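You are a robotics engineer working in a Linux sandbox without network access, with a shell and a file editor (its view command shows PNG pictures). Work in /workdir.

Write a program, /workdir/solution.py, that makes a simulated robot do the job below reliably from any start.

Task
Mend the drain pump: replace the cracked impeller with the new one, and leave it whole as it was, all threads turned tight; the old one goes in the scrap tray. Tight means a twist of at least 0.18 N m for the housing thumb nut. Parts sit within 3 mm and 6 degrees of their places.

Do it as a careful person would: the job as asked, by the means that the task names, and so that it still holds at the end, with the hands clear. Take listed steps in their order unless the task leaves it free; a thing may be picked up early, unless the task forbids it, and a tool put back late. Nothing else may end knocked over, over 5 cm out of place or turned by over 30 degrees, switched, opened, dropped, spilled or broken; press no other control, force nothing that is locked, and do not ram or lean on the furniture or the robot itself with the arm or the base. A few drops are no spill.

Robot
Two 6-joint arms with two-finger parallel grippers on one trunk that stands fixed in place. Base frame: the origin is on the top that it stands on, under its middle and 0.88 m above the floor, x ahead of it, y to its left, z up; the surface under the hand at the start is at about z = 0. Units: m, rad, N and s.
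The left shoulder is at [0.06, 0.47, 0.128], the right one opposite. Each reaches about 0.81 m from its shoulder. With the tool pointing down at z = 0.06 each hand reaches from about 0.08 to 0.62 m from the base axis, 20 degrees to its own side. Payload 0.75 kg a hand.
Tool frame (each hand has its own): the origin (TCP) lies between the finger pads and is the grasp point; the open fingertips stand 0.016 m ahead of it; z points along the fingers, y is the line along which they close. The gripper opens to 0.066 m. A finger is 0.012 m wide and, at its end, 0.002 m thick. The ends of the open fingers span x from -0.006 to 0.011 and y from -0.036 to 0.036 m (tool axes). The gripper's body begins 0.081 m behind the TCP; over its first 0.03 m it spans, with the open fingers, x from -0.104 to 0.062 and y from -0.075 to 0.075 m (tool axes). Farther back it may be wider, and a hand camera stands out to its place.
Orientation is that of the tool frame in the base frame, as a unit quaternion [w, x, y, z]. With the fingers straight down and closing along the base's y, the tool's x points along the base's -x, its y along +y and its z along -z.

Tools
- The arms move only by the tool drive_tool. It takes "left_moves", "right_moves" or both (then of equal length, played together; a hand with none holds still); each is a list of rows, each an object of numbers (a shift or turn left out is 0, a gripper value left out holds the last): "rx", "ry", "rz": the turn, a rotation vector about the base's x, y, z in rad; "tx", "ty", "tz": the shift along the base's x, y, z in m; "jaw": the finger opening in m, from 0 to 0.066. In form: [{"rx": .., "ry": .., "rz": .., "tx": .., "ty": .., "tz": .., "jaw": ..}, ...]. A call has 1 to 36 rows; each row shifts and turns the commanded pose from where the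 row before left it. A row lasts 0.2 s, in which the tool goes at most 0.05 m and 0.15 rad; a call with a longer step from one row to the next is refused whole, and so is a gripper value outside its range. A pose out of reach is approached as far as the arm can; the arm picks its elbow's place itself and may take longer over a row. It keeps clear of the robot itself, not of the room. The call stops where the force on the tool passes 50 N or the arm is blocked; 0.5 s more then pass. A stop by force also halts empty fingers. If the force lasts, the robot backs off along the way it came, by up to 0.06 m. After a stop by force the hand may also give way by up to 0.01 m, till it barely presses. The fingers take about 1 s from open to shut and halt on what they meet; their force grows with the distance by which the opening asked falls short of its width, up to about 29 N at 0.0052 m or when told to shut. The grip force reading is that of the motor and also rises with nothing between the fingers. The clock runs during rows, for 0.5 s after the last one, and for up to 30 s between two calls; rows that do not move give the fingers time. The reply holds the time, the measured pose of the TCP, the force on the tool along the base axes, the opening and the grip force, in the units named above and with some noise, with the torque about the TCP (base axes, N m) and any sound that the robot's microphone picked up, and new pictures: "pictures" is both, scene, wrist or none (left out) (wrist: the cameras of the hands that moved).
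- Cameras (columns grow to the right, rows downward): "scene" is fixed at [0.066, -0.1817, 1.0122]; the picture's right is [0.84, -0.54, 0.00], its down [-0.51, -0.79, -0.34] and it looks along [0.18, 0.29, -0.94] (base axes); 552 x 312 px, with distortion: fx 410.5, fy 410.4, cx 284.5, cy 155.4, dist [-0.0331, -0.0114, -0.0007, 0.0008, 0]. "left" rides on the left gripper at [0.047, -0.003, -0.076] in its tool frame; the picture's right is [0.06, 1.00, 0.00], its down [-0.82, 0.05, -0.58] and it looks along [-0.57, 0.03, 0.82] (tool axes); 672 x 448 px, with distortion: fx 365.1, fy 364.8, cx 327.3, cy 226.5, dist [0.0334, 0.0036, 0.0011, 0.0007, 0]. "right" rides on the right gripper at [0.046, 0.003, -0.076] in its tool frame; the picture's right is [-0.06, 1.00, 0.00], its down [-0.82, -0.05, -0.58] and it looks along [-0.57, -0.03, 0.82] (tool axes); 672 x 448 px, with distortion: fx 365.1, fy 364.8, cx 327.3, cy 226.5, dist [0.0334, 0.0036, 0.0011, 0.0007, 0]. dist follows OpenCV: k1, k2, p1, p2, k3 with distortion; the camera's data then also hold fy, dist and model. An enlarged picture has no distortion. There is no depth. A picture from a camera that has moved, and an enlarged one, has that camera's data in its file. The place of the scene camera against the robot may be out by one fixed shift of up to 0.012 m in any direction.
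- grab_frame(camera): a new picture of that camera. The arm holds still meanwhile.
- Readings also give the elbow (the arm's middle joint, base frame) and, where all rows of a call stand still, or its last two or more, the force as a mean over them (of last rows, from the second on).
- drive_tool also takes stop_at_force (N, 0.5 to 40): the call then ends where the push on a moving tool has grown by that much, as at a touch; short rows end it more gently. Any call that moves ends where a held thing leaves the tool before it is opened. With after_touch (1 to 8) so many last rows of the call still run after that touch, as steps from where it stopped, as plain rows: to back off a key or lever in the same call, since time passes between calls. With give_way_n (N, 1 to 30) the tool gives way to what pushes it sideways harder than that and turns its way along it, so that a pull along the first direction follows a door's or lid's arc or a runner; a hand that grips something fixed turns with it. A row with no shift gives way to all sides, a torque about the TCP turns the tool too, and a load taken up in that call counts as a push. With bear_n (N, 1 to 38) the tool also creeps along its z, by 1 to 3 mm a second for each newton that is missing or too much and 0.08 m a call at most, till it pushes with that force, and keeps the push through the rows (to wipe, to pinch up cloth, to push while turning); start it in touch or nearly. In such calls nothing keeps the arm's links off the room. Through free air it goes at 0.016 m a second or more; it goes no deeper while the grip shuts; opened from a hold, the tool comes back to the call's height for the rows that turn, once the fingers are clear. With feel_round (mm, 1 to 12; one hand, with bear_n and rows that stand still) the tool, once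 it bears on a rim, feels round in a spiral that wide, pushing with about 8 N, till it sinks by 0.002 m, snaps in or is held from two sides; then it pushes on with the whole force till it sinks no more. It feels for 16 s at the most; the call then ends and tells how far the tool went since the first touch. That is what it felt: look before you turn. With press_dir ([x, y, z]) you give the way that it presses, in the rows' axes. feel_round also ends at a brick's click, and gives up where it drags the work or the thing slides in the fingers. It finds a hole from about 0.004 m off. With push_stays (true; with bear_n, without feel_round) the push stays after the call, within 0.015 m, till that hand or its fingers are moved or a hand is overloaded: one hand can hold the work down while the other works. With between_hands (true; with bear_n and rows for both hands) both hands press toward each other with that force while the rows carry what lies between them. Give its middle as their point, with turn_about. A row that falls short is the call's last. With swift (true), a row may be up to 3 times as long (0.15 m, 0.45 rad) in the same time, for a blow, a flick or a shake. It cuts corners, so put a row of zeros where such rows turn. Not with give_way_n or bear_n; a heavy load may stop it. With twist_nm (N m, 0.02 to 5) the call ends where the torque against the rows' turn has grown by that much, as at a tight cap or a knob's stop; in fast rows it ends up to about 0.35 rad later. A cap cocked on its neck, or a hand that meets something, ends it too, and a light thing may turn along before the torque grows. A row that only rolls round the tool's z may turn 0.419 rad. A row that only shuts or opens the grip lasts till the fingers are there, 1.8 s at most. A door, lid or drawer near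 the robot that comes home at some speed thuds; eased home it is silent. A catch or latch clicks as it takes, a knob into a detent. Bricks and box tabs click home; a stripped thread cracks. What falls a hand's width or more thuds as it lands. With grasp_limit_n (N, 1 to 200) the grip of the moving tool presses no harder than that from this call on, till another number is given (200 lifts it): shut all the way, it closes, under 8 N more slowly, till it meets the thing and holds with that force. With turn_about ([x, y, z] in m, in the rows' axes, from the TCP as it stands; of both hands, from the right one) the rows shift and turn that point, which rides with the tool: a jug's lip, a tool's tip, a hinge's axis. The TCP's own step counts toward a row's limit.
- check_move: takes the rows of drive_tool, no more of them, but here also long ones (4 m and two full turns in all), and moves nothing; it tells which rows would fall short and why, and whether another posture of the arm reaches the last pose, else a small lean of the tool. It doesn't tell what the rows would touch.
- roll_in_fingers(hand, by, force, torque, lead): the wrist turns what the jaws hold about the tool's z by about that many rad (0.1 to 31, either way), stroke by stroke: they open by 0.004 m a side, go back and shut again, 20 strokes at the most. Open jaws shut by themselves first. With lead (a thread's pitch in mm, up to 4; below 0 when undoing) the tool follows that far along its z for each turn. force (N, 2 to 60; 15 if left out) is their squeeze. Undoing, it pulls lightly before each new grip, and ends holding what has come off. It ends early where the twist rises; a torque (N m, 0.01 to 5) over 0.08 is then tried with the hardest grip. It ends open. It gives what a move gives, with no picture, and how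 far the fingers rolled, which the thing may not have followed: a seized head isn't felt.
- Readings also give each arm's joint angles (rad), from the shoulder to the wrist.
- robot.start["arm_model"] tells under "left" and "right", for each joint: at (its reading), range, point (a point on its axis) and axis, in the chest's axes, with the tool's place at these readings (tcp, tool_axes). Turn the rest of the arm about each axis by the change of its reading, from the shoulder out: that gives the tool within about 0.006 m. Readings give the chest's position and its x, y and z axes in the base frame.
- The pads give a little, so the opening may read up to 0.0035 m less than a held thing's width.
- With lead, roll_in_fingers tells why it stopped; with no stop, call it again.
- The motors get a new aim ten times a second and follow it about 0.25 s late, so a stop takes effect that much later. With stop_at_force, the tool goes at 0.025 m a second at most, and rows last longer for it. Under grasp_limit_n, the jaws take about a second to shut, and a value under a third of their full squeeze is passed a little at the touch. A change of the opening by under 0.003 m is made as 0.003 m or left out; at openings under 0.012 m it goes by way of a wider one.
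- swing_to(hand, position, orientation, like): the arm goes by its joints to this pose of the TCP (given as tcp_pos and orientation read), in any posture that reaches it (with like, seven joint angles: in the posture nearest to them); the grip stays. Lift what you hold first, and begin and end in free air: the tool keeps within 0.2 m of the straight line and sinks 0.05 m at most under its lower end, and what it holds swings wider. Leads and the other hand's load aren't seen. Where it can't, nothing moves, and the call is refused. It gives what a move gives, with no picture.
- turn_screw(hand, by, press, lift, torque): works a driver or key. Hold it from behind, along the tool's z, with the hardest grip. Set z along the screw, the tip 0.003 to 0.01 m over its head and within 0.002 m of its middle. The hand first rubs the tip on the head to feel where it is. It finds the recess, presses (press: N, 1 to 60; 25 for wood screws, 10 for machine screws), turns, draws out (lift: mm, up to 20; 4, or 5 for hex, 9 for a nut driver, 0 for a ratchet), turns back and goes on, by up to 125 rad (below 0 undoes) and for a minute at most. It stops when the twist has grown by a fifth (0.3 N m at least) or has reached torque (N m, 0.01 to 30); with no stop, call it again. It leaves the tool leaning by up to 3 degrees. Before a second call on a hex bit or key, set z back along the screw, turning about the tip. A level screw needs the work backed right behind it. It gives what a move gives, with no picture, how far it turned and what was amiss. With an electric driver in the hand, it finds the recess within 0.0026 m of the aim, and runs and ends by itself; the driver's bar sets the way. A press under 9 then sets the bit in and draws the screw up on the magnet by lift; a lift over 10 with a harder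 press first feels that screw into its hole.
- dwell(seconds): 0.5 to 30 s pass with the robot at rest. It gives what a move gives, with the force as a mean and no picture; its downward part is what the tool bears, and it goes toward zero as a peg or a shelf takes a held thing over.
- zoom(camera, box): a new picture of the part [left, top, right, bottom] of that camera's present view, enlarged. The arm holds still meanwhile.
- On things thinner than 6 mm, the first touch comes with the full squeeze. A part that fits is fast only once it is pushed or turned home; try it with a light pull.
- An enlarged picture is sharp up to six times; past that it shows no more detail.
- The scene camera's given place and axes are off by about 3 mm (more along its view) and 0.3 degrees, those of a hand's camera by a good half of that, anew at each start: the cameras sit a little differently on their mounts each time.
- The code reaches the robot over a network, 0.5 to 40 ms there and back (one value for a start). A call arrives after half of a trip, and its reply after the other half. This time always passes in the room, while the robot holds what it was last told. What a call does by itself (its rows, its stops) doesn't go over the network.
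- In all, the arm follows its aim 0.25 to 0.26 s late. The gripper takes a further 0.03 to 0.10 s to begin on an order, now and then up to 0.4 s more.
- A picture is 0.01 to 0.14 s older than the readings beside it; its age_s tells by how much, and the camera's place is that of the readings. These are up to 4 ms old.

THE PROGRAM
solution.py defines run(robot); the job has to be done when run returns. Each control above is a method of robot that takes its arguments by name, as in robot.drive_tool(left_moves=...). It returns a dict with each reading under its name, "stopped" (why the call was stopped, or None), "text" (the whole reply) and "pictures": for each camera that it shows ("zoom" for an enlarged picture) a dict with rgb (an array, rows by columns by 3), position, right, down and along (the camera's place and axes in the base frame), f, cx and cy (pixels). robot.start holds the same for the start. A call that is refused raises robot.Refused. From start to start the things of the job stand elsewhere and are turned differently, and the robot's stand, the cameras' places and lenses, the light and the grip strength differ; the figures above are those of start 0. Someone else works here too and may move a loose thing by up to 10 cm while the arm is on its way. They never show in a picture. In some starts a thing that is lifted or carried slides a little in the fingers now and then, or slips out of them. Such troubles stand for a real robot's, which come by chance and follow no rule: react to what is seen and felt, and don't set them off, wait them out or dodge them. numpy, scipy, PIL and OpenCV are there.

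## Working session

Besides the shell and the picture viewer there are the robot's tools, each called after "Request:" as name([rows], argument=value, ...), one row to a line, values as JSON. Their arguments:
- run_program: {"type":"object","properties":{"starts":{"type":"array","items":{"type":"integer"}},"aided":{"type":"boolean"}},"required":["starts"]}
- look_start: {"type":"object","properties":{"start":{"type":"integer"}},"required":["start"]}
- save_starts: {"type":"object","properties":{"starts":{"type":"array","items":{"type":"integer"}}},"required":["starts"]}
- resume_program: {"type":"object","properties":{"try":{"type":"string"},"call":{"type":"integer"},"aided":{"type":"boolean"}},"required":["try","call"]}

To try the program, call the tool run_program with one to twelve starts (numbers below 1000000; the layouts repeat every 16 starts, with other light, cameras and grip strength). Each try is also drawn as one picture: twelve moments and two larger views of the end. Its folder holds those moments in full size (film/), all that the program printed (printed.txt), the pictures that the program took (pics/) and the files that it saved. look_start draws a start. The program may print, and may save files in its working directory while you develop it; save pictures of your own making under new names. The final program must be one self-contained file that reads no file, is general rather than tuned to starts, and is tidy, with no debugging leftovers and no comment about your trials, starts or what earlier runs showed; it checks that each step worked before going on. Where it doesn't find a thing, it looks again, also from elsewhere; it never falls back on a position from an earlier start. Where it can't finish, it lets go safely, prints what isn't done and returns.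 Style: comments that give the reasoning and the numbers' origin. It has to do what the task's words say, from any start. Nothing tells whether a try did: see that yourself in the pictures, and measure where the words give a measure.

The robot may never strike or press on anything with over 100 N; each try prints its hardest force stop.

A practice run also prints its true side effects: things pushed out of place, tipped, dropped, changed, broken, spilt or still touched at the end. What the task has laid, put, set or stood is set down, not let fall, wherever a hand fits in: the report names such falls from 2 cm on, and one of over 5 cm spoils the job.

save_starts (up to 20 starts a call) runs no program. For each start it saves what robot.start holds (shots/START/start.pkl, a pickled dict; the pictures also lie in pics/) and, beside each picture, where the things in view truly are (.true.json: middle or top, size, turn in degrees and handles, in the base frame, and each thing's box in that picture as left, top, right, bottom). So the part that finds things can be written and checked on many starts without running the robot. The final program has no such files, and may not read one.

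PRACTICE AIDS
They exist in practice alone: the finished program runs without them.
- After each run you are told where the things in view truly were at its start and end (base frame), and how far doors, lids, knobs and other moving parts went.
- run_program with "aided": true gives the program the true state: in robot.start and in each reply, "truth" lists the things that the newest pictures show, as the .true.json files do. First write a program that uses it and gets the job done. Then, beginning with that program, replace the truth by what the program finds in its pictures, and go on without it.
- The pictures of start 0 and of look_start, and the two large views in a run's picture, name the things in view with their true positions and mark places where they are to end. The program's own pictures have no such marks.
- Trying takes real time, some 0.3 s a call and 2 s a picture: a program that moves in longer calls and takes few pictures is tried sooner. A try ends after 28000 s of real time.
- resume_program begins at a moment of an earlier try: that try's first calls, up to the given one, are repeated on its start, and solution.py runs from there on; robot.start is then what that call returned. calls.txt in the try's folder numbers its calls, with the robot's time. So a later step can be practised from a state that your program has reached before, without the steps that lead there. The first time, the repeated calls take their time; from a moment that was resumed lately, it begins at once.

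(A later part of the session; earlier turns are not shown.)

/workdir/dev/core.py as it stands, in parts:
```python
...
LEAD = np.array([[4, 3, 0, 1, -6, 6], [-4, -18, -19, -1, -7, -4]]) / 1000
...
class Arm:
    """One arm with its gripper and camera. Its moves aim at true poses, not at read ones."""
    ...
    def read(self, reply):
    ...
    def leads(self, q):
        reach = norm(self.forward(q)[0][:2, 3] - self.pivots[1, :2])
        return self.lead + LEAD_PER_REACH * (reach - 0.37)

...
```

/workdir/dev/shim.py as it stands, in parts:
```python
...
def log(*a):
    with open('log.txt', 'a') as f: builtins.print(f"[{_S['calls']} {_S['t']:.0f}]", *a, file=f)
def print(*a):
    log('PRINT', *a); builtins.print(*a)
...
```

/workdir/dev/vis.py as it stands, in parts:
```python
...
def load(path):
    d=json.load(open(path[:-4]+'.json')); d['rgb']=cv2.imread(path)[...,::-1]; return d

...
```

```bash
cd /workdir; awk -F'[][ ]' '$2>=829 && $2<=900' runs/037_start53/log.txt | grep " go " | sed -e 's/go l.*->/->/' -e 's/  */ /g' | cut -c1-290; awk -F'[][ ]' '$2>=1052 && $2<=1075' runs/037_start53/log.txt | grep " go " | sed -e 's/go l.*->/->/' -e 's/  */ /g' | cut -c1-290; sed -n '835,872p' runs/037_start53/calls.txt | cut -c1-200; python3 - <<'EOF'
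import pickle,numpy as np
st=pickle.load(open('/workdir/runs/037_start53/state_789.pkl','rb')); a=st['arms']['left']; print(a['limits'].T,a['axes'].round(2),a['zero'],a['pivots'])
EOF
```

```text
[829 1296] -> [ 1. -0.9 0.1] [-0.3 -0.3 -0. ] F -4.5 w 0.0302 | dq [ -0.1 -58.4 -68.4 -10.5 109.9 76.1] c-q [ 2.8 -29.1 -26.3 2.9 -0. 3.7] leads [ 6.8 1.3 -11.8 3.8 2.2 5.9] [ -1.5 -30. -24.4 1.8 1.2 0.6] q [0.512 0.639 1.167 0.59 1.508 1.252] 
[831 1298] -> [-1. 0.4 11.3] [-0.5 -1. 0.2] F -4.1 w 0.0302 | dq [ -0. -18. -243.8 8.4 235.7 154.9] c-q [ 2.6 -17.9 -31.2 4.6 5.4 12.1] leads [ 6.8 -2.7 -12.3 4.1 3.5 8.4] [ -1.5 -30.9 -27.1 2.1 2.5 1.1] q [0.512 0.621 0.923 0.599 1.744 1.407] 
[833 1304] -> [ 1.1 0. -5.2] [ 0.3 -0.1 -0.3] F 1.7 w 0.0302 | dq [ -61.3 -902.7 1315. -823.2 -1468.7 -1151.6] c-q [ -2.3 -10.9 -3.7 -8.4 -16.6 6.6] leads [ 6.8 0.4 -8.9 0.1 -0.5 8.8] [ -1.8 -17.9 -24.1 -1.9 -1.5 3.2] q [ 0.451 -0.282 2.238 -0.225 0.275 0.255] 
[835 1307] -> [ -0.7 -1.7 -21.9] [ 1.7 -0.8 1.9] F 0.4 w 0.0302 | dq [ -47.3 127.3 130. 1332.6 -248.6 -1354.9] c-q [ 45.9 56.6 25. -458.7 -126.6 485.1] leads [ 6.8 4.4 -4.9 -3.9 -4.5 9.6] [ -1.8 -17.2 -23.3 -5.9 -5.5 7.2] q [ 0.403 -0.155 2.368 1.108 0.027 -1.1 ] 
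[836 1308] -> [ 0.6 0.3 -3.1] [ 1.9 -0.9 2.3] F 0.0 w 0.0302 | dq [ 3.3 -1.1 0.1 13.4 5.1 -12.1] c-q [ 49.9 13.2 -0.4 -2710.5 23.2 2735.5] leads [ 6.8 4.4 -4.9 -3.9 -4.5 9.6] [ -1.8 -17.2 -23.3 -5.9 -5.5 7.2] q [ 0.407 -0.156 2.368 1.121 0.032 -1.112] touch
[837 1309] -> [-2.9 -3.5 -5.7] [ 1.9 -0.2 1.8] F 0.3 w 0.0302 | dq [ -11.3 0.9 2.4 486.2 -3.8 -492.2] c-q [ 61.9 17.1 0.4 -186.4 -93.9 215.7] leads [ 6.8 4.4 -4.9 -3.9 -4.5 9.6] [ -1.8 -17.3 -23.3 -5.9 -5.5 7.2] q [ 0.396 -0.155 2.371 1.608 0.028 -1.604] touch
[838 1311] -> [-1.5 -3.6 -5.8] [ 2. -0.6 1.6] F -0.1 w 0.0302 | dq [ -0.2 0.1 1.7 -156.5 1. 162. ] c-q [ 62. 20. 0.9 -109.4 -95.9 137.7] leads [ 6.8 4.4 -4.9 -3.9 -4.5 9.6] [ -1.8 -17.2 -23.3 -5.9 -5.5 7.2] q [ 0.395 -0.155 2.372 1.451 0.029 -1.442] touch
[839 1313] -> [-1.8 -3.9 -6.5] [ 1.8 -0.7 1.5] F -0.1 w 0.0302 | dq [ 1.5 7.2 1.5 233. -4.4 -233.8] c-q [ 60.3 20.9 4.5 -540. -95.6 569.4] leads [ 6.8 4.4 -4.9 -3.9 -4.5 9.6] [ -1.8 -17.2 -23.3 -5.9 -5.5 7.2] q [ 0.397 -0.148 2.374 1.684 0.025 -1.676] touch
[840 1314] -> [-1.9 -2.5 -3.3] [ 2.1 -0.5 2.8] F 0.2 w 0.0302 | dq [ -9.4 0.8 1.2 69.2 28.5 -86. ] c-q [ 69.9 11.4 -2.1 -397.6 -119.8 443.3] leads [ 6.8 4.4 -4.9 -3.9 -4.5 9.6] [ -1.8 -17.2 -23.3 -5.9 -5.5 7.2] q [ 0.388 -0.147 2.375 1.753 0.053 -1.762] touch
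[842 1320] -> [-55.4 35.4 -87.2] [ 119.2 -50. -100.3] F -3.2 w 0.0302 | dq [ 27.5 1. 17.3 1449.4 -27. 1424.2] c-q [ 41.7 14.6 -17.1 -184. 30.9 2271.3] leads [ 6.8 4.5 -4.9 -3.9 -4.5 9.6] [ -1.8 -16.9 -23.2 -5.9 -5.5 7.2] q [ 0.415 -0.146 2.392 3.203 0.026 -0.338] touch
[844 1330] -> [-69.8 -43.5 -67.3] [-85. 31.7 74.3] F -5.3 w 0.0302 | dq [ -24.4 -143.3 -210.9 -3247.6 353.2 -1672.6] c-q [ 66.4 -14.6 14.7 2978.8 -682.9 -898.2] leads [ 6.8 4.5 -4.9 -3.9 -4.5 9.6] [ -1.8 -17. -23.2 -5.9 -5.5 7.2] q [ 0.391 -0.289 2.181 -0.045 0.379 -2.01 ] touch
[846 1334] -> [-65.6 -14.3 -53. ] [-132. 53.6 80.4] F -1.5 w 0.0302 | dq [ -2. -36.2 208.3 -2824.9 -237.7 2015.4] c-q [ 68.4 -30.9 -348.7 2740. 356.9 144.2] leads [ 6.8 4.4 -4.9 -3.9 -4.5 9.6] [ -1.8 -17.2 -23.3 -5.9 -5.5 7.2] q [ 0.389 -0.325 2.39 -2.87 0.142 0.005] touch
[848 1341] -> [-64.4 -26.3 -25.6] [-112.1 52.1 71.5] F -3.0 w 0.0302 | dq [ 4.1 -53.9 -57.1 601.2 -130. -229.7] c-q [ 55.4 11.3 -422.1 2165.8 628.2 344.1] leads [ 6.8 4.5 -4.9 -3.9 -4.5 9.6] [ -1.8 -16.9 -23.2 -5.9 -5.5 7.2] q [ 0.393 -0.379 2.333 -2.269 0.012 -0.225] touch
[852 1347] -> [-45.6 16.3 18.8] [-25.3 12.4 5.3] F 2.9 w 0.0422 | dq [ 1.9 37.4 40.4 -5.7 129.7 -489.9] c-q [ 14.5 -265.2 69.9 64.5 -233.9 436.2] leads [12.3 3.7 -0.9 0.1 -8.5 10.4] [ -0.7 -21. -22.4 -1.9 -9.5 11.2] q [ 0.391 -0.276 2.51 -3.067 0.503 -1.039] 
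[854 1350] -> [-164.8 18.9 73.5] [ 79.3 40. -70.6] F 0.4 w 0.066 | dq [ 0.2 145.8 -61.4 -2. 113.6 -305.7] c-q [ 139.1 -129.5 -764.8 43.4 1077.3 1878.7] leads [13.7 2.2 -4.9 4.1 -4.5 14.4] [ 6.3 -27.7 -24. 2.1 -5.5 12. ] q [ 0.391 -0.13 2.449 -3.069 0.616 -1.345] 
[862 1361] -> [-195.3 -66.4 119.7] [ 65.2 26.4 -76.7] F -1.9 w 0.066 | dq [ 61.6 128.6 -202.3 13.5 -376.7 58.3] c-q [ 426.2 -15.7 -837.2 33.8 1474.9 2157.8] leads [17.7 1.1 -8.9 8.1 -0.5 18.4] [ 7.1 -31.9 -25.7 6.1 -1.5 12.8] q [ 0.453 -0.001 2.246 -3.055 0.24 -1.286] 
[870 1372] -> [-39.7 -6.2 125.5] [-18.2 -18.7 -25.7] F -0.7 w 0.066 | dq [ 154.2 361.9 -400.9 1989.8 403.3 -1771.9] c-q [ -142.2 -470.7 316.1 -1872.9 -539.7 1674.4] leads [17.7 -0.5 -8.1 4.1 -4.5 19.2] [ 7.1 -39.1 -22.5 2.1 -5.5 16.8] q [ 0.607 0.361 1.845 -1.066 0.643 -3.058] 
[876 1379] -> [ 2.9 -0.4 -0.4] [0.7 0.3 0.6] F -5.3 w 0.066 | dq [ 0.2 -110.1 -5.4 76.9 36.6 -124.7] c-q [ 12.2 -24.9 -49.1 14.3 16.2 -0.1] leads [17.7 -0.2 -8.9 8.1 -0.5 18.4] [ 7.1 -36.7 -26.9 6.1 -1.5 12.8] q [ 0.664 0.468 1.657 -1.066 0.918 -2.928] 
[879 1392] -> [ 3.8 -0.5 -1.3] [-0.2 -0.4 1.6] F -2.7 w 0.066 | dq [ -0.3 -165.6 -147.2 174.7 158.6 5948.3] c-q [ 12.8 -14.9 -52.4 1.5 18.4 21.6] leads [17.7 0.7 -9.7 5.5 3.5 19.7] [ 7.1 -32.3 -30.8 3.5 2.5 13. ] q [ 0.664 0.302 1.51 -0.891 1.077 3.021] 
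[881 1398] -> [ 0.5 -2.5 -0.2] [0.3 1.3 1.2] F 2.9 w 0.066 | dq [ -134.5 -578. 192.7 872.7 605.1 -2520.3] c-q [ 19.7 10.5 -43.3 10.5 24.6 36.3] leads [ 18.4 7.6 -10.5 8.3 7.5 20.5] [ 7.2 -5.3 -28.8 6.3 6.5 17. ] q [ 0.53 -0.276 1.703 -0.018 1.682 0.5 ] 
[887 1415] -> [ 3.4 -3.3 3.3] [0.1 0.1 0.9] F -1.4 w 0.066 | dq [ 318.6 187.7 75.7 6.9 -244. 326.4] c-q [ 17.4 22.2 -59.5 8.5 22.7 35.7] leads [ 18. 10.2 -11.3 8.4 11.5 24.5] [ 7.1 -9.7 -34.1 6.4 10.5 17.8] q [ 0.848 -0.088 1.779 -0.012 1.438 0.827] 
[890 1418] -> [ 3.9 -4. 5.1] [-0.2 -0.2 1.2] F -5.2 w 0.066 | dq [ 18.2 67.4 -325.9 0.4 267.1 11.2] c-q [ 16.8 27.3 -72.9 7.2 26.3 43.5] leads [ 17.5 13.8 -12.1 8.3 15.5 28.5] [ 7.1 -10.6 -38.6 6.3 14.5 18.6] q [ 0.866 -0.021 1.453 -0.011 1.705 0.838] 
[893 1421] -> [ 2.8 -5.2 4.4] [-0. -0.3 0.8] F 2.9 w 0.066 | dq [-347.3 -250.2 260.7 1.4 -11.3 -341. ] c-q [ 19.2 11.3 -41. 6.5 24.6 44.8] leads [ 18.3 16.5 -16.1 7.1 19.2 29.3] [ 11.1 0.6 -37.5 5.1 18.2 22.6] q [ 0.519 -0.271 1.713 -0.01 1.694 0.497] 
[896 1428] -> [ 5.9 -7.7 1.2] [ 0.5 -1. -0.4] F 1.5 w 0.049 | dq [ 808. 43.3 346.1 -622.3 -400.5 -1989.9] c-q [ 15.3 25.8 -42.4 -14.3 16.2 19. ] leads [ 17.1 16.3 -20.1 3.1 18.3 29. ] [ 10.8 1. -39.3 1.1 17.3 21.2] q [ 1.327 -0.228 2.059 -0.632 1.293 -1.493] 
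[898 1432] -> [ 3.2 -4.2 5.7] [-0.6 -0.2 0.2] F 2.5 w 0.049 | dq [ 3.3 292. 256.9 -210.4 -398.9 405.4] c-q [ 4.5 10.3 -38. 6.2 25. 15.3] leads [ 16.6 13.9 -24.1 5.2 21.4 25. ] [ 8.2 0.1 -40.2 3.2 20.4 20.4] q [ 1.33 0.064 2.316 -0.842 0.895 -1.088] 
[1052 1639] -> [ 6.6 -2.8 -3.8] [ 0.4 1.5 -0.7] F -4.8 w 0.0302 | dq [ 788.5 246.8 -368.2 -21.2 82.7 3553.7] c-q [ 6.4 38.7 -114.7 10.5 48. 24.5] leads [ 23.5 -1.4 -25.1 -6.2 17.7 52.4] [ 17.4 -25.7 -56.7 -8.2 16.7 26.4] q [ 1.163 0.497 0.983 -0.044 1.613 1.441] 
[1055 1642] -> [ 6.2 -0.5 -5.6] [0.8 1.5 0.5] F -1.1 w 0.0302 | dq [ -1.3 2.9 22.7 4.2 -31.3 -22. ] c-q [ -2.8 37.5 -104.3 12.4 48.2 16.3] leads [ 22.1 2.5 -25.9 -2.2 21.7 51.6] [ 10.4 -25.2 -60.7 -4.2 20.7 22.4] q [ 1.162 0.499 1.006 -0.04 1.581 1.419] 
[1058 1645] -> [ 4.9 -3.4 -2. ] [ 0.1 1. -0.6] F -4.4 w 0.0302 | dq [-10. 6.5 0.7 2. 6.3 32.6] c-q [ -3.8 36.6 -111.7 14. 47.1 27.6] leads [ 21.3 6.5 -27.3 4.8 25.7 47.6] [ 6.4 -24.3 -67.7 2.8 24.7 21.6] q [ 1.152 0.506 1.006 -0.038 1.588 1.451] 
[1061 1647] -> [ 4.7 -2.9 -1.4] [0.3 0.6 0.2] F -3.2 w 0.0302 | dq [ -0.1 0.5 1.3 9. -2.1 -36.2] c-q [ -3.6 38.2 -116.7 12.4 51.9 15.2] leads [ 19.9 13.5 -28.7 7.8 29.7 47.1] [ -0.6 -22.9 -74.7 5.8 28.7 19. ] q [ 1.152 0.506 1.008 -0.029 1.585 1.415] 
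[1064 1650] -> [ 1.4 -3. -0.5] [0.2 0.6 0.2] F -4.7 w 0.0302 | dq [-5.6 7.5 -9.8 -0.4 4.1 -3.7] c-q [ -4.5 37.4 -113.4 15.7 51.6 18.4] leads [ 19.6 17.5 -29.5 13.4 33.7 47. ] [ -2.2 -22.2 -78.7 11.4 32.7 18.7] q [ 1.146 0.514 0.998 -0.029 1.59 1.411] 
[1067 1652] -> [ 4.1 -4.4 5.7] [ 0.2 0.5 -1.1] F 2.4 w 0.0302 | dq [ 3.2 -10.2 37.9 1.4 -26.8 24.3] c-q [ 5.6 7.4 -91.5 11.3 45.4 24. ] leads [ 19.6 17.5 -29.5 12.5 37.7 47. ] [ -2.2 -22. -78.7 10.5 36.7 18.7] q [ 1.149 0.504 1.036 -0.028 1.563 1.435] 
[1070 1655] -> [ 1.7 -5.5 0.4] [-0.3 -0.2 -0.2] F -4.5 w 0.0302 | dq [ -8.7 14.5 -42.2 7.3 39.8 -25.7] c-q [ -0.4 36.7 -112.6 11.9 46.4 16.6] leads [ 19.8 21.5 -30.3 12.3 41.2 46.8] [ -1.5 -21.3 -82.7 10.3 40.2 17.9] q [ 1.141 0.518 0.994 -0.02 1.603 1.41 ] 
[1073 1658] -> [ 6.5 -3.4 1. ] [-0.3 -0.2 0.4] F -4.1 w 0.0302 | dq [ 9.9 -1. 3.7 -0.1 -2.6 0. ] c-q [ 7. 41.4 -119.8 10.4 52.2 15.5] leads [ 19.8 28.5 -31.1 11.9 45.2 46.8] [ -1.5 -19.8 -86.7 9.9 44.2 17.9] q [ 1.151 0.517 0.997 -0.02 1.6 1.41 ] 
835 1306.9 s dwell
836 1307.7 s drive_tool
837 1309.2 s drive_tool
838 1311.0 s drive_tool
839 1313.0 s drive_tool
840 1313.8 s drive_tool
841 1318.6 s drive_tool
842 1320.1 s drive_tool
843 1327.9 s drive_tool
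844 1330.4 s drive_tool
845 1332.7 s drive_tool
846 1333.7 s drive_tool
847 1336.4 s drive_tool
848 1340.8 s drive_tool
849 1343.5 s drive_tool
850 1344.7 s drive_tool
851 1346.2 s drive_tool
852 1347.3 s dwell
853 1348.4 s drive_tool
854 1349.5 s dwell
855 1349.5 s grab_frame
856 1350.1 s zoom
857 1350.5 s zoom
858 1353.9 s zoom
859 1354.7 s zoom
860 1357.8 s drive_tool
861 1360.1 s drive_tool
862 1361.1 s dwell
863 1361.1 s grab_frame
864 1361.9 s zoom
865 1362.4 s zoom
866 1366.6 s zoom
867 1367.6 s zoom
868 1368.2 s zoom
869 1370.5 s drive_tool
870 1371.5 s dwell
871 1373.5 s drive_tool
872 1374.5 s dwell
[[-3.05433 -1.81514  0.03491 -3.05433 -1.8326  -3.05433]
 [ 3.05433  1.22173  3.10669  3.05433  2.19911  3.05433]] [[ 0.    0.   -1.  ]
 [ 0.77  0.64  0.  ]
 [ 0.77  0.64  0.  ]
 [-0.62  0.74 -0.27]
 [ 0.77  0.64  0.  ]
 [ 0.01 -0.02  1.  ]] [0.87563 0.15935 1.13464 0.      1.87012 0.87074] [[0.0601 0.4701 0.08  ]
 [0.0601 0.4701 0.128 ]
 [0.1283 0.3884 0.4148]
 [0.2515 0.2407 0.4694]
 [0.3131 0.1668 0.4968]
 [0.3116 0.1686 0.392 ]]
```

```bash
cd /workdir; python3 - <<'EOF'
import glob,re,pickle,numpy as np
np.set_printoptions(suppress=True,precision=1,linewidth=200)
exec(open('dev/core.py').read())
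A=[];Q=[];E=[];C=[]
for run in sorted(glob.glob('runs/027_*')+glob.glob('runs/03[236]_*')):
    st=pickle.load(open(sorted(glob.glob(run+'/state_*.pkl'))[0],'rb')); arms={}
    for n in ('left','right'):
        a=Arm.__new__(Arm); a.__dict__.update(st['arms'][n]); a.lead=LEAD; arms[n[0]]=a
    for l in open(run+'/log.txt'):
        if ' go ' in l:
            v=[np.array(x.split(),float) for x in re.findall(r'\[([-\d. e+]+)\]',l.split('->')[1])]
            off,rot,dq,cq,l0,l1,q=v; a=arms[l.split(' go ')[1][0]]
            A.append((l0+l1)/2-1e3*a.leads(q).mean(0)); Q.append(q)
            if 'touch' not in l: E.append((norm(off),norm(rot),run,l[:150])); C.append(cq-1e3*a.leads(q).mean(0))
print(np.percentile(A,[0,.5,5,50,95,99.5,100],axis=0)); print(np.percentile(C,[0,.1,.5,5,50,95,99.5,99.9,100],axis=0)); np.set_printoptions(precision=2); print(np.percentile(Q,[0,.5,50,99.5,100],axis=0))
for e in sorted(E,key=lambda e:-e[1])[:5]+sorted(E,key=lambda e:-e[0])[:6]: print(e[2],e[3])
EOF
```

```text
[[-10.8 -15.3 -16.  -16.3  -8.9 -14.6]
 [ -8.7 -12.4 -11.9 -14.1  -6.1 -12.3]
 [ -6.3  -6.8  -9.9  -3.7  -3.5  -8.2]
 [ -0.7  -0.5  -4.4   2.2   2.3  -1.1]
 [  2.9   3.2   2.    9.1  10.    5.1]
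 [  6.2   5.3   7.4  15.7  17.3   8.9]
 [  7.5   6.2  10.2  18.8  27.5  11. ]]
[[-21.9 -28.3 -51.7 -23.1 -20.  -24.8]
 [-18.3 -27.  -43.7 -18.1 -13.6 -22.5]
 [-16.6 -23.6 -32.3 -12.9 -11.2 -20.4]
 [ -9.4 -15.2 -18.6  -4.6  -5.9 -13.1]
 [ -1.1   1.9  -5.4   2.3   2.9  -1.6]
 [  6.4  17.1   9.1  10.2  13.6  10.2]
 [ 11.7  23.8  17.6  17.3  23.6  17.6]
 [ 14.5  33.2  24.4  22.5  28.4  21. ]
 [ 16.1  48.9  35.8  29.4  35.9  27.6]]
[[-0.55 -0.59  0.5  -2.25  0.31 -2.68]
 [-0.17 -0.53  0.61 -1.14  0.44 -2.58]
 [ 1.07  0.23  1.57  0.01  1.35 -0.1 ]
 [ 1.39  0.76  2.59  1.21  1.87  2.67]
 [ 1.44  0.88  2.69  1.85  2.09  2.68]]
runs/027_start48 [481 821]    go r [1, 3, 4, 5] [ 2.2 -2.  -1.7] [0.3 1.2 1.2] -> [0.  0.6 0.5] [1.4 2.  0.3] F -1.5 w 0.0299 | dq [  0.5   4.5  -3.7 -18.   12.1 -12.4
runs/027_start56 [275 498]    go r [1, 3, 4, 5] [1.  0.5 1.8] [-1.   0.5 -0.4] -> [-1.  -0.8 -2.6] [-1.9  1.2  0.2] F -1.2 w 0.0316 | dq [  0.1  -9.1   0.8  -6.9 -10.8
runs/027_start48 [619 972]    go l [1, 3, 4, 5] [ 3.3  0.5 -3.7] [-1.5  0.1  0.1] -> [-0.5 -0.8 -0.5] [-2.   0.8 -0.3] F 0.2 w 0.0117 | dq [ -0.9   6.3   0.6 -15.3  -2
runs/027_start52 [518 870]    go l [3, 4, 5] [-2.1  2.3  0.3] [-0.8 -1.1  0.5] -> [-0.9  0.4  0.1] [-1.4 -1.5 -0.4] F 0.6 w 0.0115 | dq [-0.1  0.8 -1.4  1.2 11.7 15.2]
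runs/027_start58 [1156 1663]    go r [1, 3, 4, 5] [-1.2  1.7 -2.3] [ 0.4 -1.4 -0.1] -> [0.7 0.6 2.8] [ 0.6 -1.9  0. ] F 1.0 w 0.0323 | dq [ 1.1 10.  -0.3  8.  -2.1  3.
runs/032_start49 [1732 2372]    go r  [159.9  50.6 -79.5] [-0.4  0.3  0.2] -> [29.  30.5 -2.1] [-0.4  0.4  0. ] F -3.0 w 0.066 | dq [-194.1  408.8 -424.     1.7   13.7
runs/032_start49 [1717 2353]    go l  [  0.    0.  111.7] [0. 0. 0.] -> [ 16.2 -31.1  -4.1] [0.2 0.2 0.1] F -4.1 w 0.0535 | dq [  -3.  -142.4 -125.8    2.5  262.5   11
runs/027_start48 [1059 1483]    go r  [ 48.2 277.4   2. ] [-4.   2.8 28.2] -> [ 9.9 30.4 -0.6] [-0.4  0.1 -0. ] F -5.1 w 0.0242 | dq [  250.1   995.  -1393.1    -3.9  
runs/027_start63 [424 760]    go l  [ 13.  -29.5   0.4] [ 0.3  0.1 -0.4] -> [ 10.7 -23.1   1.2] [ 0.1  0.1 -0.2] F -5.1 w 0.0118 | dq [  0.5  55.8 -99.   -1.7  45.7  -
runs/032_start49 [1698 2335]    go l  [ 154.9 -320.1  -82.8] [ 0.1  4.8 -2.1] -> [ 13.1 -20.   -1.3] [ 0.4  0.4 -0.2] F -4.8 w 0.0415 | dq [  152.5  1243.7 -1323.1    
runs/027_start63 [442 784]    go l  [ 0.  0. 55.] [0. 0. 0.] -> [  9.3 -21.5  -2.5] [ 0.1  0.  -0.1] F -2.7 w 0.0238 | dq [  1.4 -94.9 -19.2  -2.4 111.1  -6.4] c-q [  
```

```bash
cd /workdir; python3 - <<'EOF'
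import glob,re,pickle,numpy as np
exec(open('dev/core.py').read())
W,H=400,200; runs=sorted(glob.glob('runs/027_*')); im=np.full((H*6,W*4,3),255,np.uint8)
col=[(0,0,255),(0,160,0),(255,0,0),(0,160,255),(200,0,200),(0,0,0)]
for i,run in enumerate(runs):
    st=pickle.load(open(sorted(glob.glob(run+'/state_*.pkl'))[0],'rb'))
    for j,n in enumerate(('left','right')):
        a=Arm.__new__(Arm); a.__dict__.update(st['arms'][n]); a.lead=LEAD; A=[]
        for l in open(run+'/log.txt'):
            if ' go '+n[0] in l:
                v=[np.array(x.split(),float) for x in re.findall(r'\[([-\d. e+]+)\]',l.split('->')[1])]
                off,rot,dq,cq,l0,l1,q=v; A.append((l0+l1)/2-1e3*a.leads(q).mean(0))
        A=np.array(A); x0,y0=W*((i%2)*2+j),H*(i//2)
        for y in (-10,0,10): cv2.line(im,(x0,y0+100-3*y),(x0+W-10,y0+100-3*y),(210,210,210))
        for k in range(6): cv2.polylines(im,[np.c_[x0+np.linspace(0,W-10,len(A)),y0+100-3*A[:,k]].astype(np.int32)],False,col[k])
        cv2.putText(im,f'{run[-2:]} {n} {len(A)}',(x0+4,y0+14),0,.45,(0,0,0))
cv2.imwrite('/tmp/m.png',im)
EOF
```

```text
(no output)
```

View /tmp/m.png

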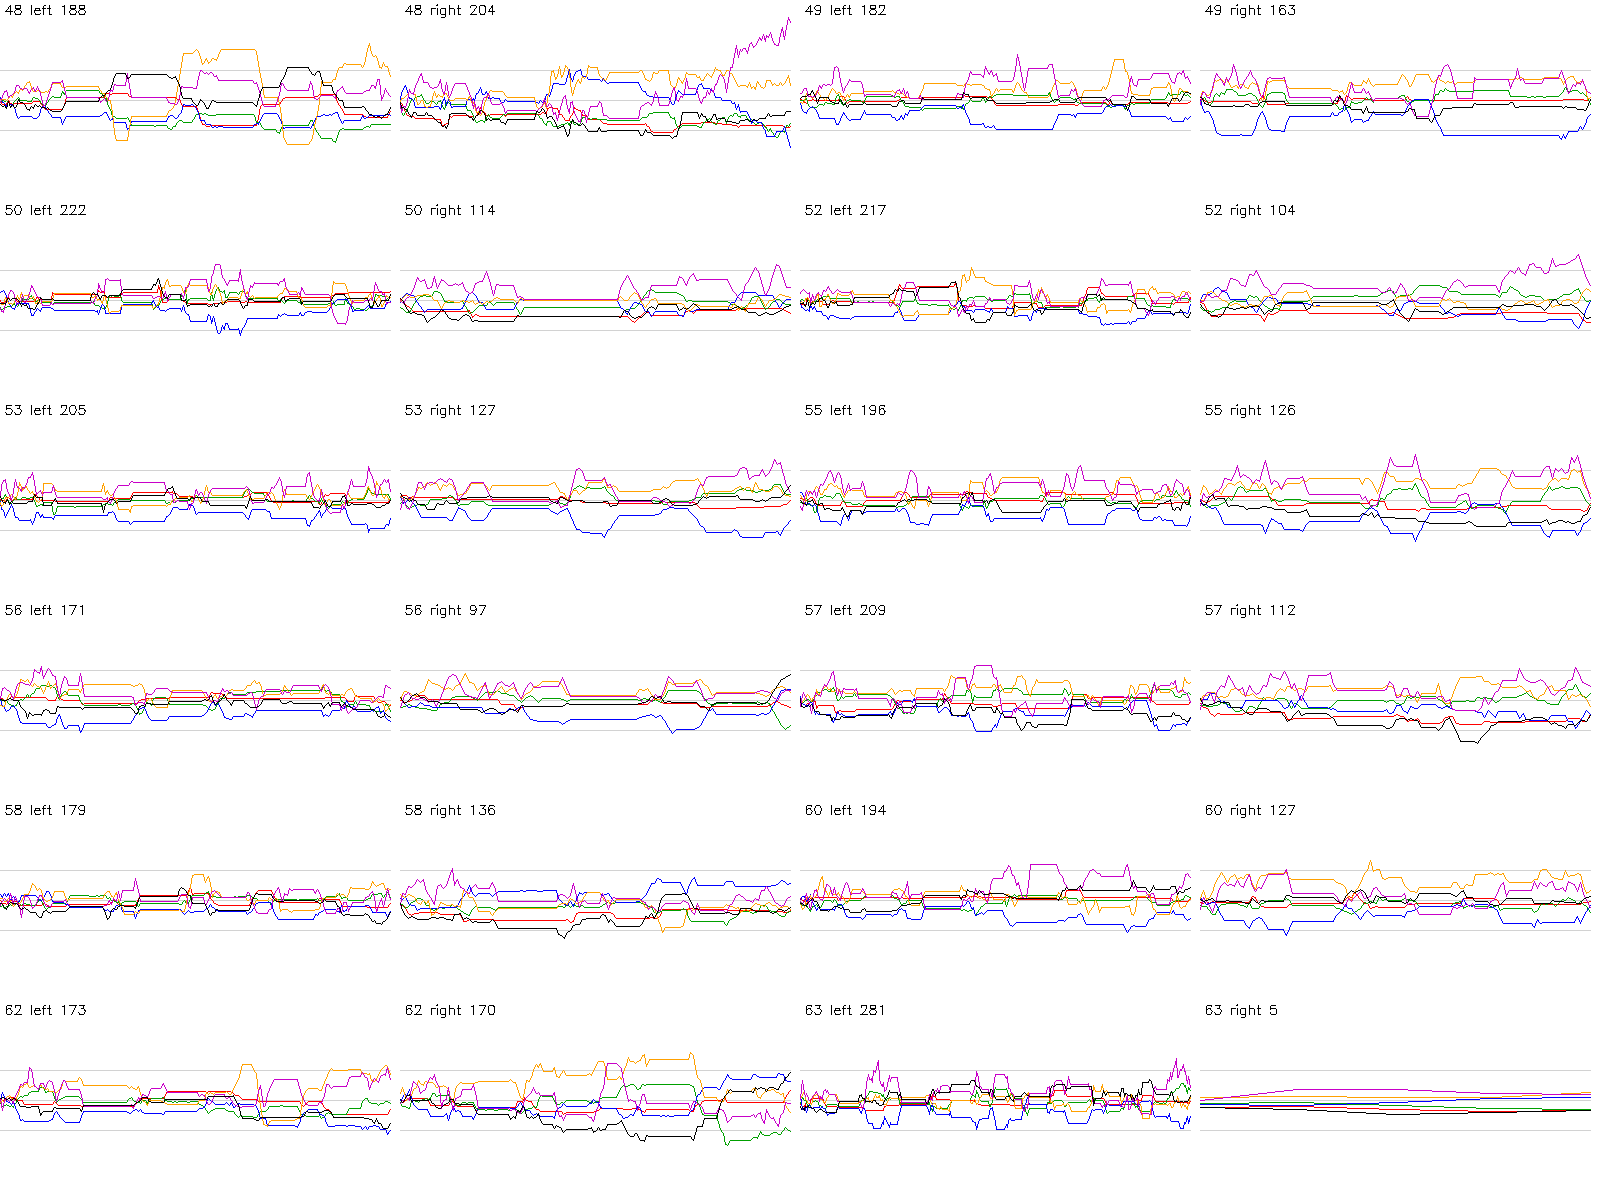

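```bash
cd /workdir && wc -l src/* && cat src/a_head.py src/d_arm.py
```

```text
   84 src/a_head.py
  137 src/b_shapes.py
  217 src/c_vision.py
  300 src/d_arm.py
  308 src/e_bench.py
  416 src/f_job.py
 1462 total
"""Mend the drain pump: swap the cracked impeller for the new one and close the pump again.

The order of work: undo both thumb nuts, lift off the housing, pull the cracked impeller and lay it
in the scrap tray, push the new one home, put the housing back, and turn both nuts tight.

The hands lie some millimetres and degrees from where they are read, while the impeller and the
housing have about 1 mm of play on their pins. So all close work is steered by the hand cameras:
outline models of the parts are fitted to the edges in a picture, which places the hand against the
pump, and a part in the hand, to about 0.3 mm. No colours are used, as each camera has its own cast.

Poses are 4 x 4 matrices in the base frame. Lengths are in m, except in the shape models (mm).
"""
import copy
import itertools

import cv2
import numpy as np
from numpy.linalg import inv, norm
from scipy.optimize import least_squares
from scipy.spatial.transform import Rotation

MM = 0.001
DEG = np.pi / 180
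UP = np.array([0.0, 0.0, 1.0])


class Setback(Exception):
    """A step did not work out; it is worth another try."""


class GiveUp(Exception):
    """The job cannot be finished."""


# ---------------------------------------------------------------------------------------- poses

def pose(rotation, position):
    T = np.eye(4)
    T[:3, :3], T[:3, 3] = rotation, position
    return T


def shift(x=0.0, y=0.0, z=0.0):
    return pose(np.eye(3), (x, y, z))


def turn(x=0.0, y=0.0, z=0.0):
    """The rotation with this rotation vector."""
    return pose(cv2.Rodrigues(np.array([x, y, z], float))[0], 0)


def apply(T, points):
    return np.asarray(points) @ T[:3, :3].T + T[:3, 3]


def between(A, B):
    """The shift and the rotation vector, along the base axes, that lead from A to B."""
    return np.r_[B[:3, 3] - A[:3, 3], Rotation.from_matrix(B[:3, :3] @ A[:3, :3].T).as_rotvec()]


def moved(T, step):
    """The inverse of between: moved(A, between(A, B)) is B."""
    return pose((turn(*step[3:]) @ T)[:3, :3], T[:3, 3] + step[:3])


def unit(vectors):
    return vectors / (norm(vectors, axis=-1, keepdims=True) + 1e-12)


def heading(vector):
    return np.arctan2(vector[1], vector[0])


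def tilt(T):
    return np.arccos(np.clip(T[2, 2], -1, 1))


def upright(T):
    return shift(*T[:3, 3]) @ turn(z=heading(T[:3, 0]))


DOWN = turn(y=np.pi)  # fingers down, closing along y; the hand's camera then looks toward +x


# ----------------------------------------------------------------------------------------- arms

JOINTS = [0, 1, 3, 4, 5, 6]  # of the seven joint readings, the third is not used
# Shoulder and elbow stick, then slip by 1 to 4 mm at the hand; the wrist joints hardly do. So the
# last millimetres are made by the wrist alone, with the shoulder's lift if the height is off.
WRIST, WRIST_AND_LIFT = [3, 4, 5], [1, 3, 4, 5]
# How far (rad) the command leads each joint while it creeps forward (first row) and backward, with
# the hand 0.37 m from the shoulder, and the change per metre of reach. Each move corrects these.
LEAD = np.array([[4, 3, 0, 1, -6, 6], [-4, -18, -19, -1, -7, -4]]) / 1000
LEAD_PER_REACH = np.array([[0, -25, 0, 0, 0, 0], [0, -95, -25, 0, 0, 0]]) / 1000
ROW_KEYS = ("tx", "ty", "tz", "rx", "ry", "rz")
WIDE_OPEN = 0.066


class Arm:
    """One arm with its gripper and camera. Its moves aim at true poses, not at read ones."""

    def __init__(self, robot, name):
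        self.robot, self.name, self.side = robot, name, 1 if name == "left" else -1
        model = robot.start["arm_model"][name]
        self.axes = unit(np.array(model["axis"], float)[JOINTS])
        self.pivots, self.zero, self.limits = (
            np.array(model[key], float)[JOINTS] for key in ("point", "at", "range"))
        self.tool = pose(Rotation.from_matrix(np.array(model["tool_axes"]).T).as_matrix(), model["tcp"])
        chest = robot.start["chest position"]
        self.pivots, self.tool = self.pivots + chest, shift(*chest) @ self.tool
        self.error = np.zeros(6)  # from the read pose to the true one; see correction
        self.error_at_pump = self.error  # the last error measured on the closed pump
        self.held, self.hold = None, np.eye(4)  # the part in the fingers; its pose in the tool frame
        self.rest = None  # a pose of the hand in which that part can be set down
        self.lead, self.sounds, self.still = LEAD.copy(), "", True
        self.read(robot.start)
        self.command = self.q + self.leads(self.q).mean(0)  # the joint angles the motors aim at
        self.lens = View(robot.start["pictures"][name])
        self.mount = find_mount(self.lens, inv(self.reading) @ self.lens.T, self.opening)

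    # Kinematics

    def forward(self, q):
        """The tool's pose and its Jacobian at these joint angles."""
        T, axes, pivots = np.eye(4), [], []
        for axis, pivot, angle in zip(self.axes, self.pivots, q - self.zero):
            axes.append(T[:3, :3] @ axis)
            pivots.append(apply(T, pivot))
            T = T @ shift(*pivot) @ turn(*axis * angle) @ shift(*-pivot)
        T = T @ self.tool
        return T, np.c_[np.cross(axes, T[:3, 3] - np.array(pivots)), axes].T

    def solve(self, target, q):
        """The joint angles for a read pose, in the posture of q."""
        for _ in range(40):
            T, J = self.forward(q)
            step = np.linalg.solve(J, between(T, target))
            q = q + step * min(1, 0.3 / (abs(step[:5]).max() + 1e-12))
            if abs(step).max() < 1e-5:
                break
        return np.r_[q[:5], (q[5] + np.pi) % (2 * np.pi) - np.pi]

    def stretch(self, target):
        """The distance from the shoulder to the wrist, which is 0.2 m behind the TCP."""
        return norm(apply(self.as_read(target), -0.2 * UP) - self.pivots[1])

    def reaches(self, target):
        """Whether the arm works well there: elbow and wrist bent, and no joint at a stop."""
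        if self.stretch(target) > 0.590:  # straight, it spans 0.606 m
            return False
        goal = self.as_read(target)
        q = self.solve(goal, self.q)
        return (norm(between(self.forward(q)[0], goal)) < MM and q[4] > 0.25
                and (q > self.limits[:, 0] + 0.05).all() and (q < self.limits[:, 1] - 0.05).all())

    def drawn_in(self, target):
        """The pose, moved toward the shoulder at its height as far as is needed to reach it."""
        inward = unit(self.pivots[1, :2] - target[:2, 3])
        for _ in range(200):
            if self.stretch(target) > 0.597:
                target = shift(*inward * MM) @ target
        return target

    # True and read poses

    def correction(self, T):
        """The reading's error near T. Its rotation arises in the arm, so it swings round with it."""
        swing = turn(z=heading(T[:3, 3] - self.pivots[1]))
        return np.r_[self.error[:3], apply(swing, self.error[3:])]

    def as_read(self, target):
        return moved(target, -self.correction(target))

    @property
    def pose(self):
        return moved(self.reading, self.correction(self.reading))

    def is_at(self, true_pose):
        step = between(self.reading, true_pose)
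        swing = turn(z=-heading(true_pose[:3, 3] - self.pivots[1]))
        self.error = np.r_[step[:3], apply(swing, step[3:])]

    def off(self, target):
        """What is left of the way to a pose of the hand, measured at the underside of what it holds."""
        return between(self.pose @ self.hold, target @ self.hold)

    # Motion

    def read(self, reply):
        w, x, y, z = reply[self.name + "_orientation"]
        self.reading = pose(Rotation.from_quat([x, y, z, w]).as_matrix(), reply[self.name + "_tcp_pos"])
        # The pose is read more finely than the joints are.
        self.q = self.solve(self.reading, np.array(reply[self.name + "_joint angles"])[JOINTS])
        self.opening = reply[self.name + "_gripper_width"]
        self.push, self.twist = reply[self.name + "_ft_force"][2], reply[self.name + "_wrist_torque"][2]
        self.sounds += " ".join(line for line in reply["text"].splitlines() if line.startswith("heard"))

    def leads(self, q):
        reach = norm(self.forward(q)[0][:2, 3] - self.pivots[1, :2])
        return self.lead + LEAD_PER_REACH * (reach - 0.37)

    def rows_to(self, command, pace=0.03, spin=0.13, ease=False):
        """Rows that take the motors' aim to these joint angles, the TCP along a straight line."""
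        start, first, last = self.command, self.forward(self.command)[0], self.forward(command)[0]
        line = last[:3, 3] - first[:3, 3]
        way = [self.forward(q)[0] for q in np.linspace(start, command, 5)]
        angle = 4 * max(norm(between(A, B)[3:]) for A, B in zip(way, way[1:]))
        count = int(max(norm(line) / pace, angle / spin)) + 1
        shares = np.cumsum([1] * (count - 1) + ([0.6, 0.3, 0.1] if ease else [1])) / count
        rows, T = [], first
        for share in shares:
            rotation = self.forward(start + share * (command - start))[0][:3, :3]
            # The robot rounds rows to four places; do the same, so as not to lose track of its aim.
            step = between(T, pose(rotation, first[:3, 3] + share * line)).round(4)
            rows.append(dict(zip(ROW_KEYS, step.tolist())))
            T = moved(T, step)
        self.command = self.solve(T, command)
        return rows

    def drive(self, rows):
        self.still = False
        for first in range(0, len(rows), 36):
            reply = self.robot.drive_tool(**{self.name + "_moves": rows[first:first + 36]})
            self.read(reply)
            if reply["stopped"]:
                self.command = self.q + self.leads(self.q).mean(0)
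                self.settle()  # fingers that have lost their hold shut meanwhile
                raise Setback(f"a stop ({reply['stopped']})")
            self.check_hold()

    def settle(self):
        """Wait until hand and fingers stand still: a joint can creep on by 2 mm after a move."""
        for _ in range(8):
            if not self.still:
                before = np.r_[self.reading[:3, 3], self.opening / 2]
                self.read(self.robot.dwell(seconds=0.5))
                self.still = abs(np.r_[self.reading[:3, 3], self.opening / 2] - before).max() < 0.35 * MM
        self.check_hold()

    def check_hold(self):
        part = self.held
        if part and self.opening < part.width - 8 * MM:
            part.lost = True
            self.forget_held()
            raise Setback(f"the {part.name} slipped out")

    def go(self, target, joints=None, pace=0.03, jaw=None, touching=False):
        """Move to a true pose in one go, leading each joint by what its friction takes.

        With joints, only these move, and the tilt that comes of it is let be.
        """
        goal = self.as_read(self.drawn_in(target))
        before, J = self.q, self.forward(self.q)[1]
        if joints is None:
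            way = between(self.reading, goal)
            q = np.clip(self.solve(goal, before), *self.limits.T * 0.99)
            first, last = (np.linalg.solve(j, way) for j in (J, self.forward(q)[1]))
            first[5] = last[5] = q[5] - before[5]  # the roll may take the long way round
        else:
            way = between(self.reading @ self.hold, goal @ self.hold)
            J[:3] += np.cross(J[3:].T, self.reading[:3, :3] @ self.hold[:3, 3]).T
            kept = [0, 1, 5] if joints == WRIST else [0, 1, 2, 5]
            first = last = np.zeros(6)
            last[joints] = np.linalg.solve(J[np.ix_(kept, joints)], way[kept])
            q = before + last

        def led(angles, motion):
            forward, backward = self.leads(angles)
            return angles + (forward + backward + (forward - backward) * np.clip(motion / 0.002, -1, 1)) / 2

        rows = self.rows_to(led(before, first))
        rows += self.rows_to(led(q, last), pace, ease=abs(q - before).max() > 0.02)
        if jaw and not self.held:
            rows[0]["jaw"] = jaw
        self.drive(rows)
        if not touching:
            self.settle()
            gain = np.where(abs(self.q - before) < 0.002, 0.7, 0.4)  # more for a joint that stuck
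            share = np.where([last > 0, last < 0], 1, 0.2) * (abs(last) > 0.003)
            share[:, 3:5] = 1  # these two have next to no play, so both directions are as one
            self.lead += gain * share * np.clip(q - self.q, -0.01, 0.01)

    def steer(self, aim, tolerance, tries=8):
        """Move until the hand is within tolerance of the pose that aim() gives after each move."""
        target = aim()
        for _ in range(tries):
            off = abs(self.off(target))
            sideways, level = norm(off[:2]), norm(off[3:5]) < 1.5 * DEG
            at_height = off[2] < max(tolerance, 1.5 * MM)
            if sideways < tolerance and at_height and level and off[5] < 15 * tolerance:
                return
            if sideways > 4 * MM or off[2] > 5 * MM or not level:
                self.go(target)
            else:
                self.go(target, WRIST if at_height else WRIST_AND_LIFT)
            target = aim()
        if norm(self.off(target)[:3]) > 4 * MM + tolerance:
            raise Setback("the hand does not get to its place")

    def lower(self, target, joints=None):
        """Sink toward a pose in short steps. Tells whether something stopped the hand above it.

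        Friction alone can hold up a short step, or read as a push; a touch does both.
        """
        step = 3 * MM
        for _ in range(40):
            left = -self.off(target)[2]
            if left < MM:
                return False
            self.go(shift(z=left - step) @ target, joints, pace=3 * MM, touching=True)
            stuck = left + self.off(target)[2] < 0.2 * step
            if stuck and step > 3 * MM and (self.push > 7 or step > 10 * MM):
                return True
            step = step + 2 * MM if stuck else 3 * MM
        return True

    def pull(self, limit):
        """Raise the hand by 25 mm, off any pin. Give up where it trails its aim by limit (1 mm is 1 N)."""
        start = self.pose
        for rise in np.arange(6 * MM, 25 * MM + limit, 6 * MM):
            self.go(shift(z=rise) @ start, pace=4 * MM, touching=True)
            risen = self.pose[2, 3] - start[2, 3]
            if risen > 22 * MM:
                return True
            if rise - risen > limit:
                break
        self.go(start, touching=True)
        return False

    def slack(self):
        """Rows that take the strain off the joints, so that the hand neither creeps nor lunges."""
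        return self.rows_to(self.q + self.leads(self.q).mean(0))

    def roll_to(self, angle):
        """Rows that roll the last joint to this angle; a pure roll may go at 0.419 rad a row."""
        angle = np.clip(angle, *self.limits[5] * 0.995)
        return self.rows_to(np.r_[self.command[:5], angle], spin=0.4)

    def mean_twist(self):
        """The torque about the vertical, from four readings: one alone has 0.03 N m of noise."""
        readings = [self.twist]
        for _ in range(3):
            self.read(self.robot.dwell(seconds=0.5))
            readings.append(self.twist)
        return np.mean(readings)

    # Gripper and camera

    def grip(self, part):
        self.drive(self.slack() + [{"jaw": 0.0}, {}])
        if abs(self.opening - part.width) > 3.5 * MM:
            self.drive([{"jaw": part.width + 12 * MM}])
            raise Setback(f"the fingers did not close on the {part.name}")
        self.held, self.hold = part, inv(self.pose) @ part.pose

    def release(self):
        self.drive(self.slack())
        if self.held:
            self.forget_held()
        self.drive([{"jaw": min(self.opening + 12 * MM, WIDE_OPEN)}, {}])

    def forget_held(self):
        self.held.pose = self.pose @ self.hold
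        self.held, self.hold = None, np.eye(4)

    def look(self, at=None, width=None):
        """A picture from the hand, without the fingers; enlarged to this width round a point, if given."""
        self.settle()
        if at is None:
            view = View(self.robot.grab_frame(camera=self.name)["pictures"][self.name])
        else:
            lens = self.lens
            lens.T = self.pose @ self.mount
            half = lens.size / 2 * np.clip(max(width, 0.075) * lens.scale(at) / lens.size[0], 1 / 6, 0.9)
            middle = np.clip(lens.pixels(at), half, lens.size - 1 - half)
            corners = np.r_[middle - half, middle + half].round().astype(int).tolist()
            view = View(self.robot.zoom(camera=self.name, box=corners)["pictures"]["zoom"])
        view.T = self.pose @ self.mount
        for hull in FINGER_HULLS:
            for corners in on_fingers(hull, self.opening):
                view.cover(apply(self.pose, corners))
        return view
```

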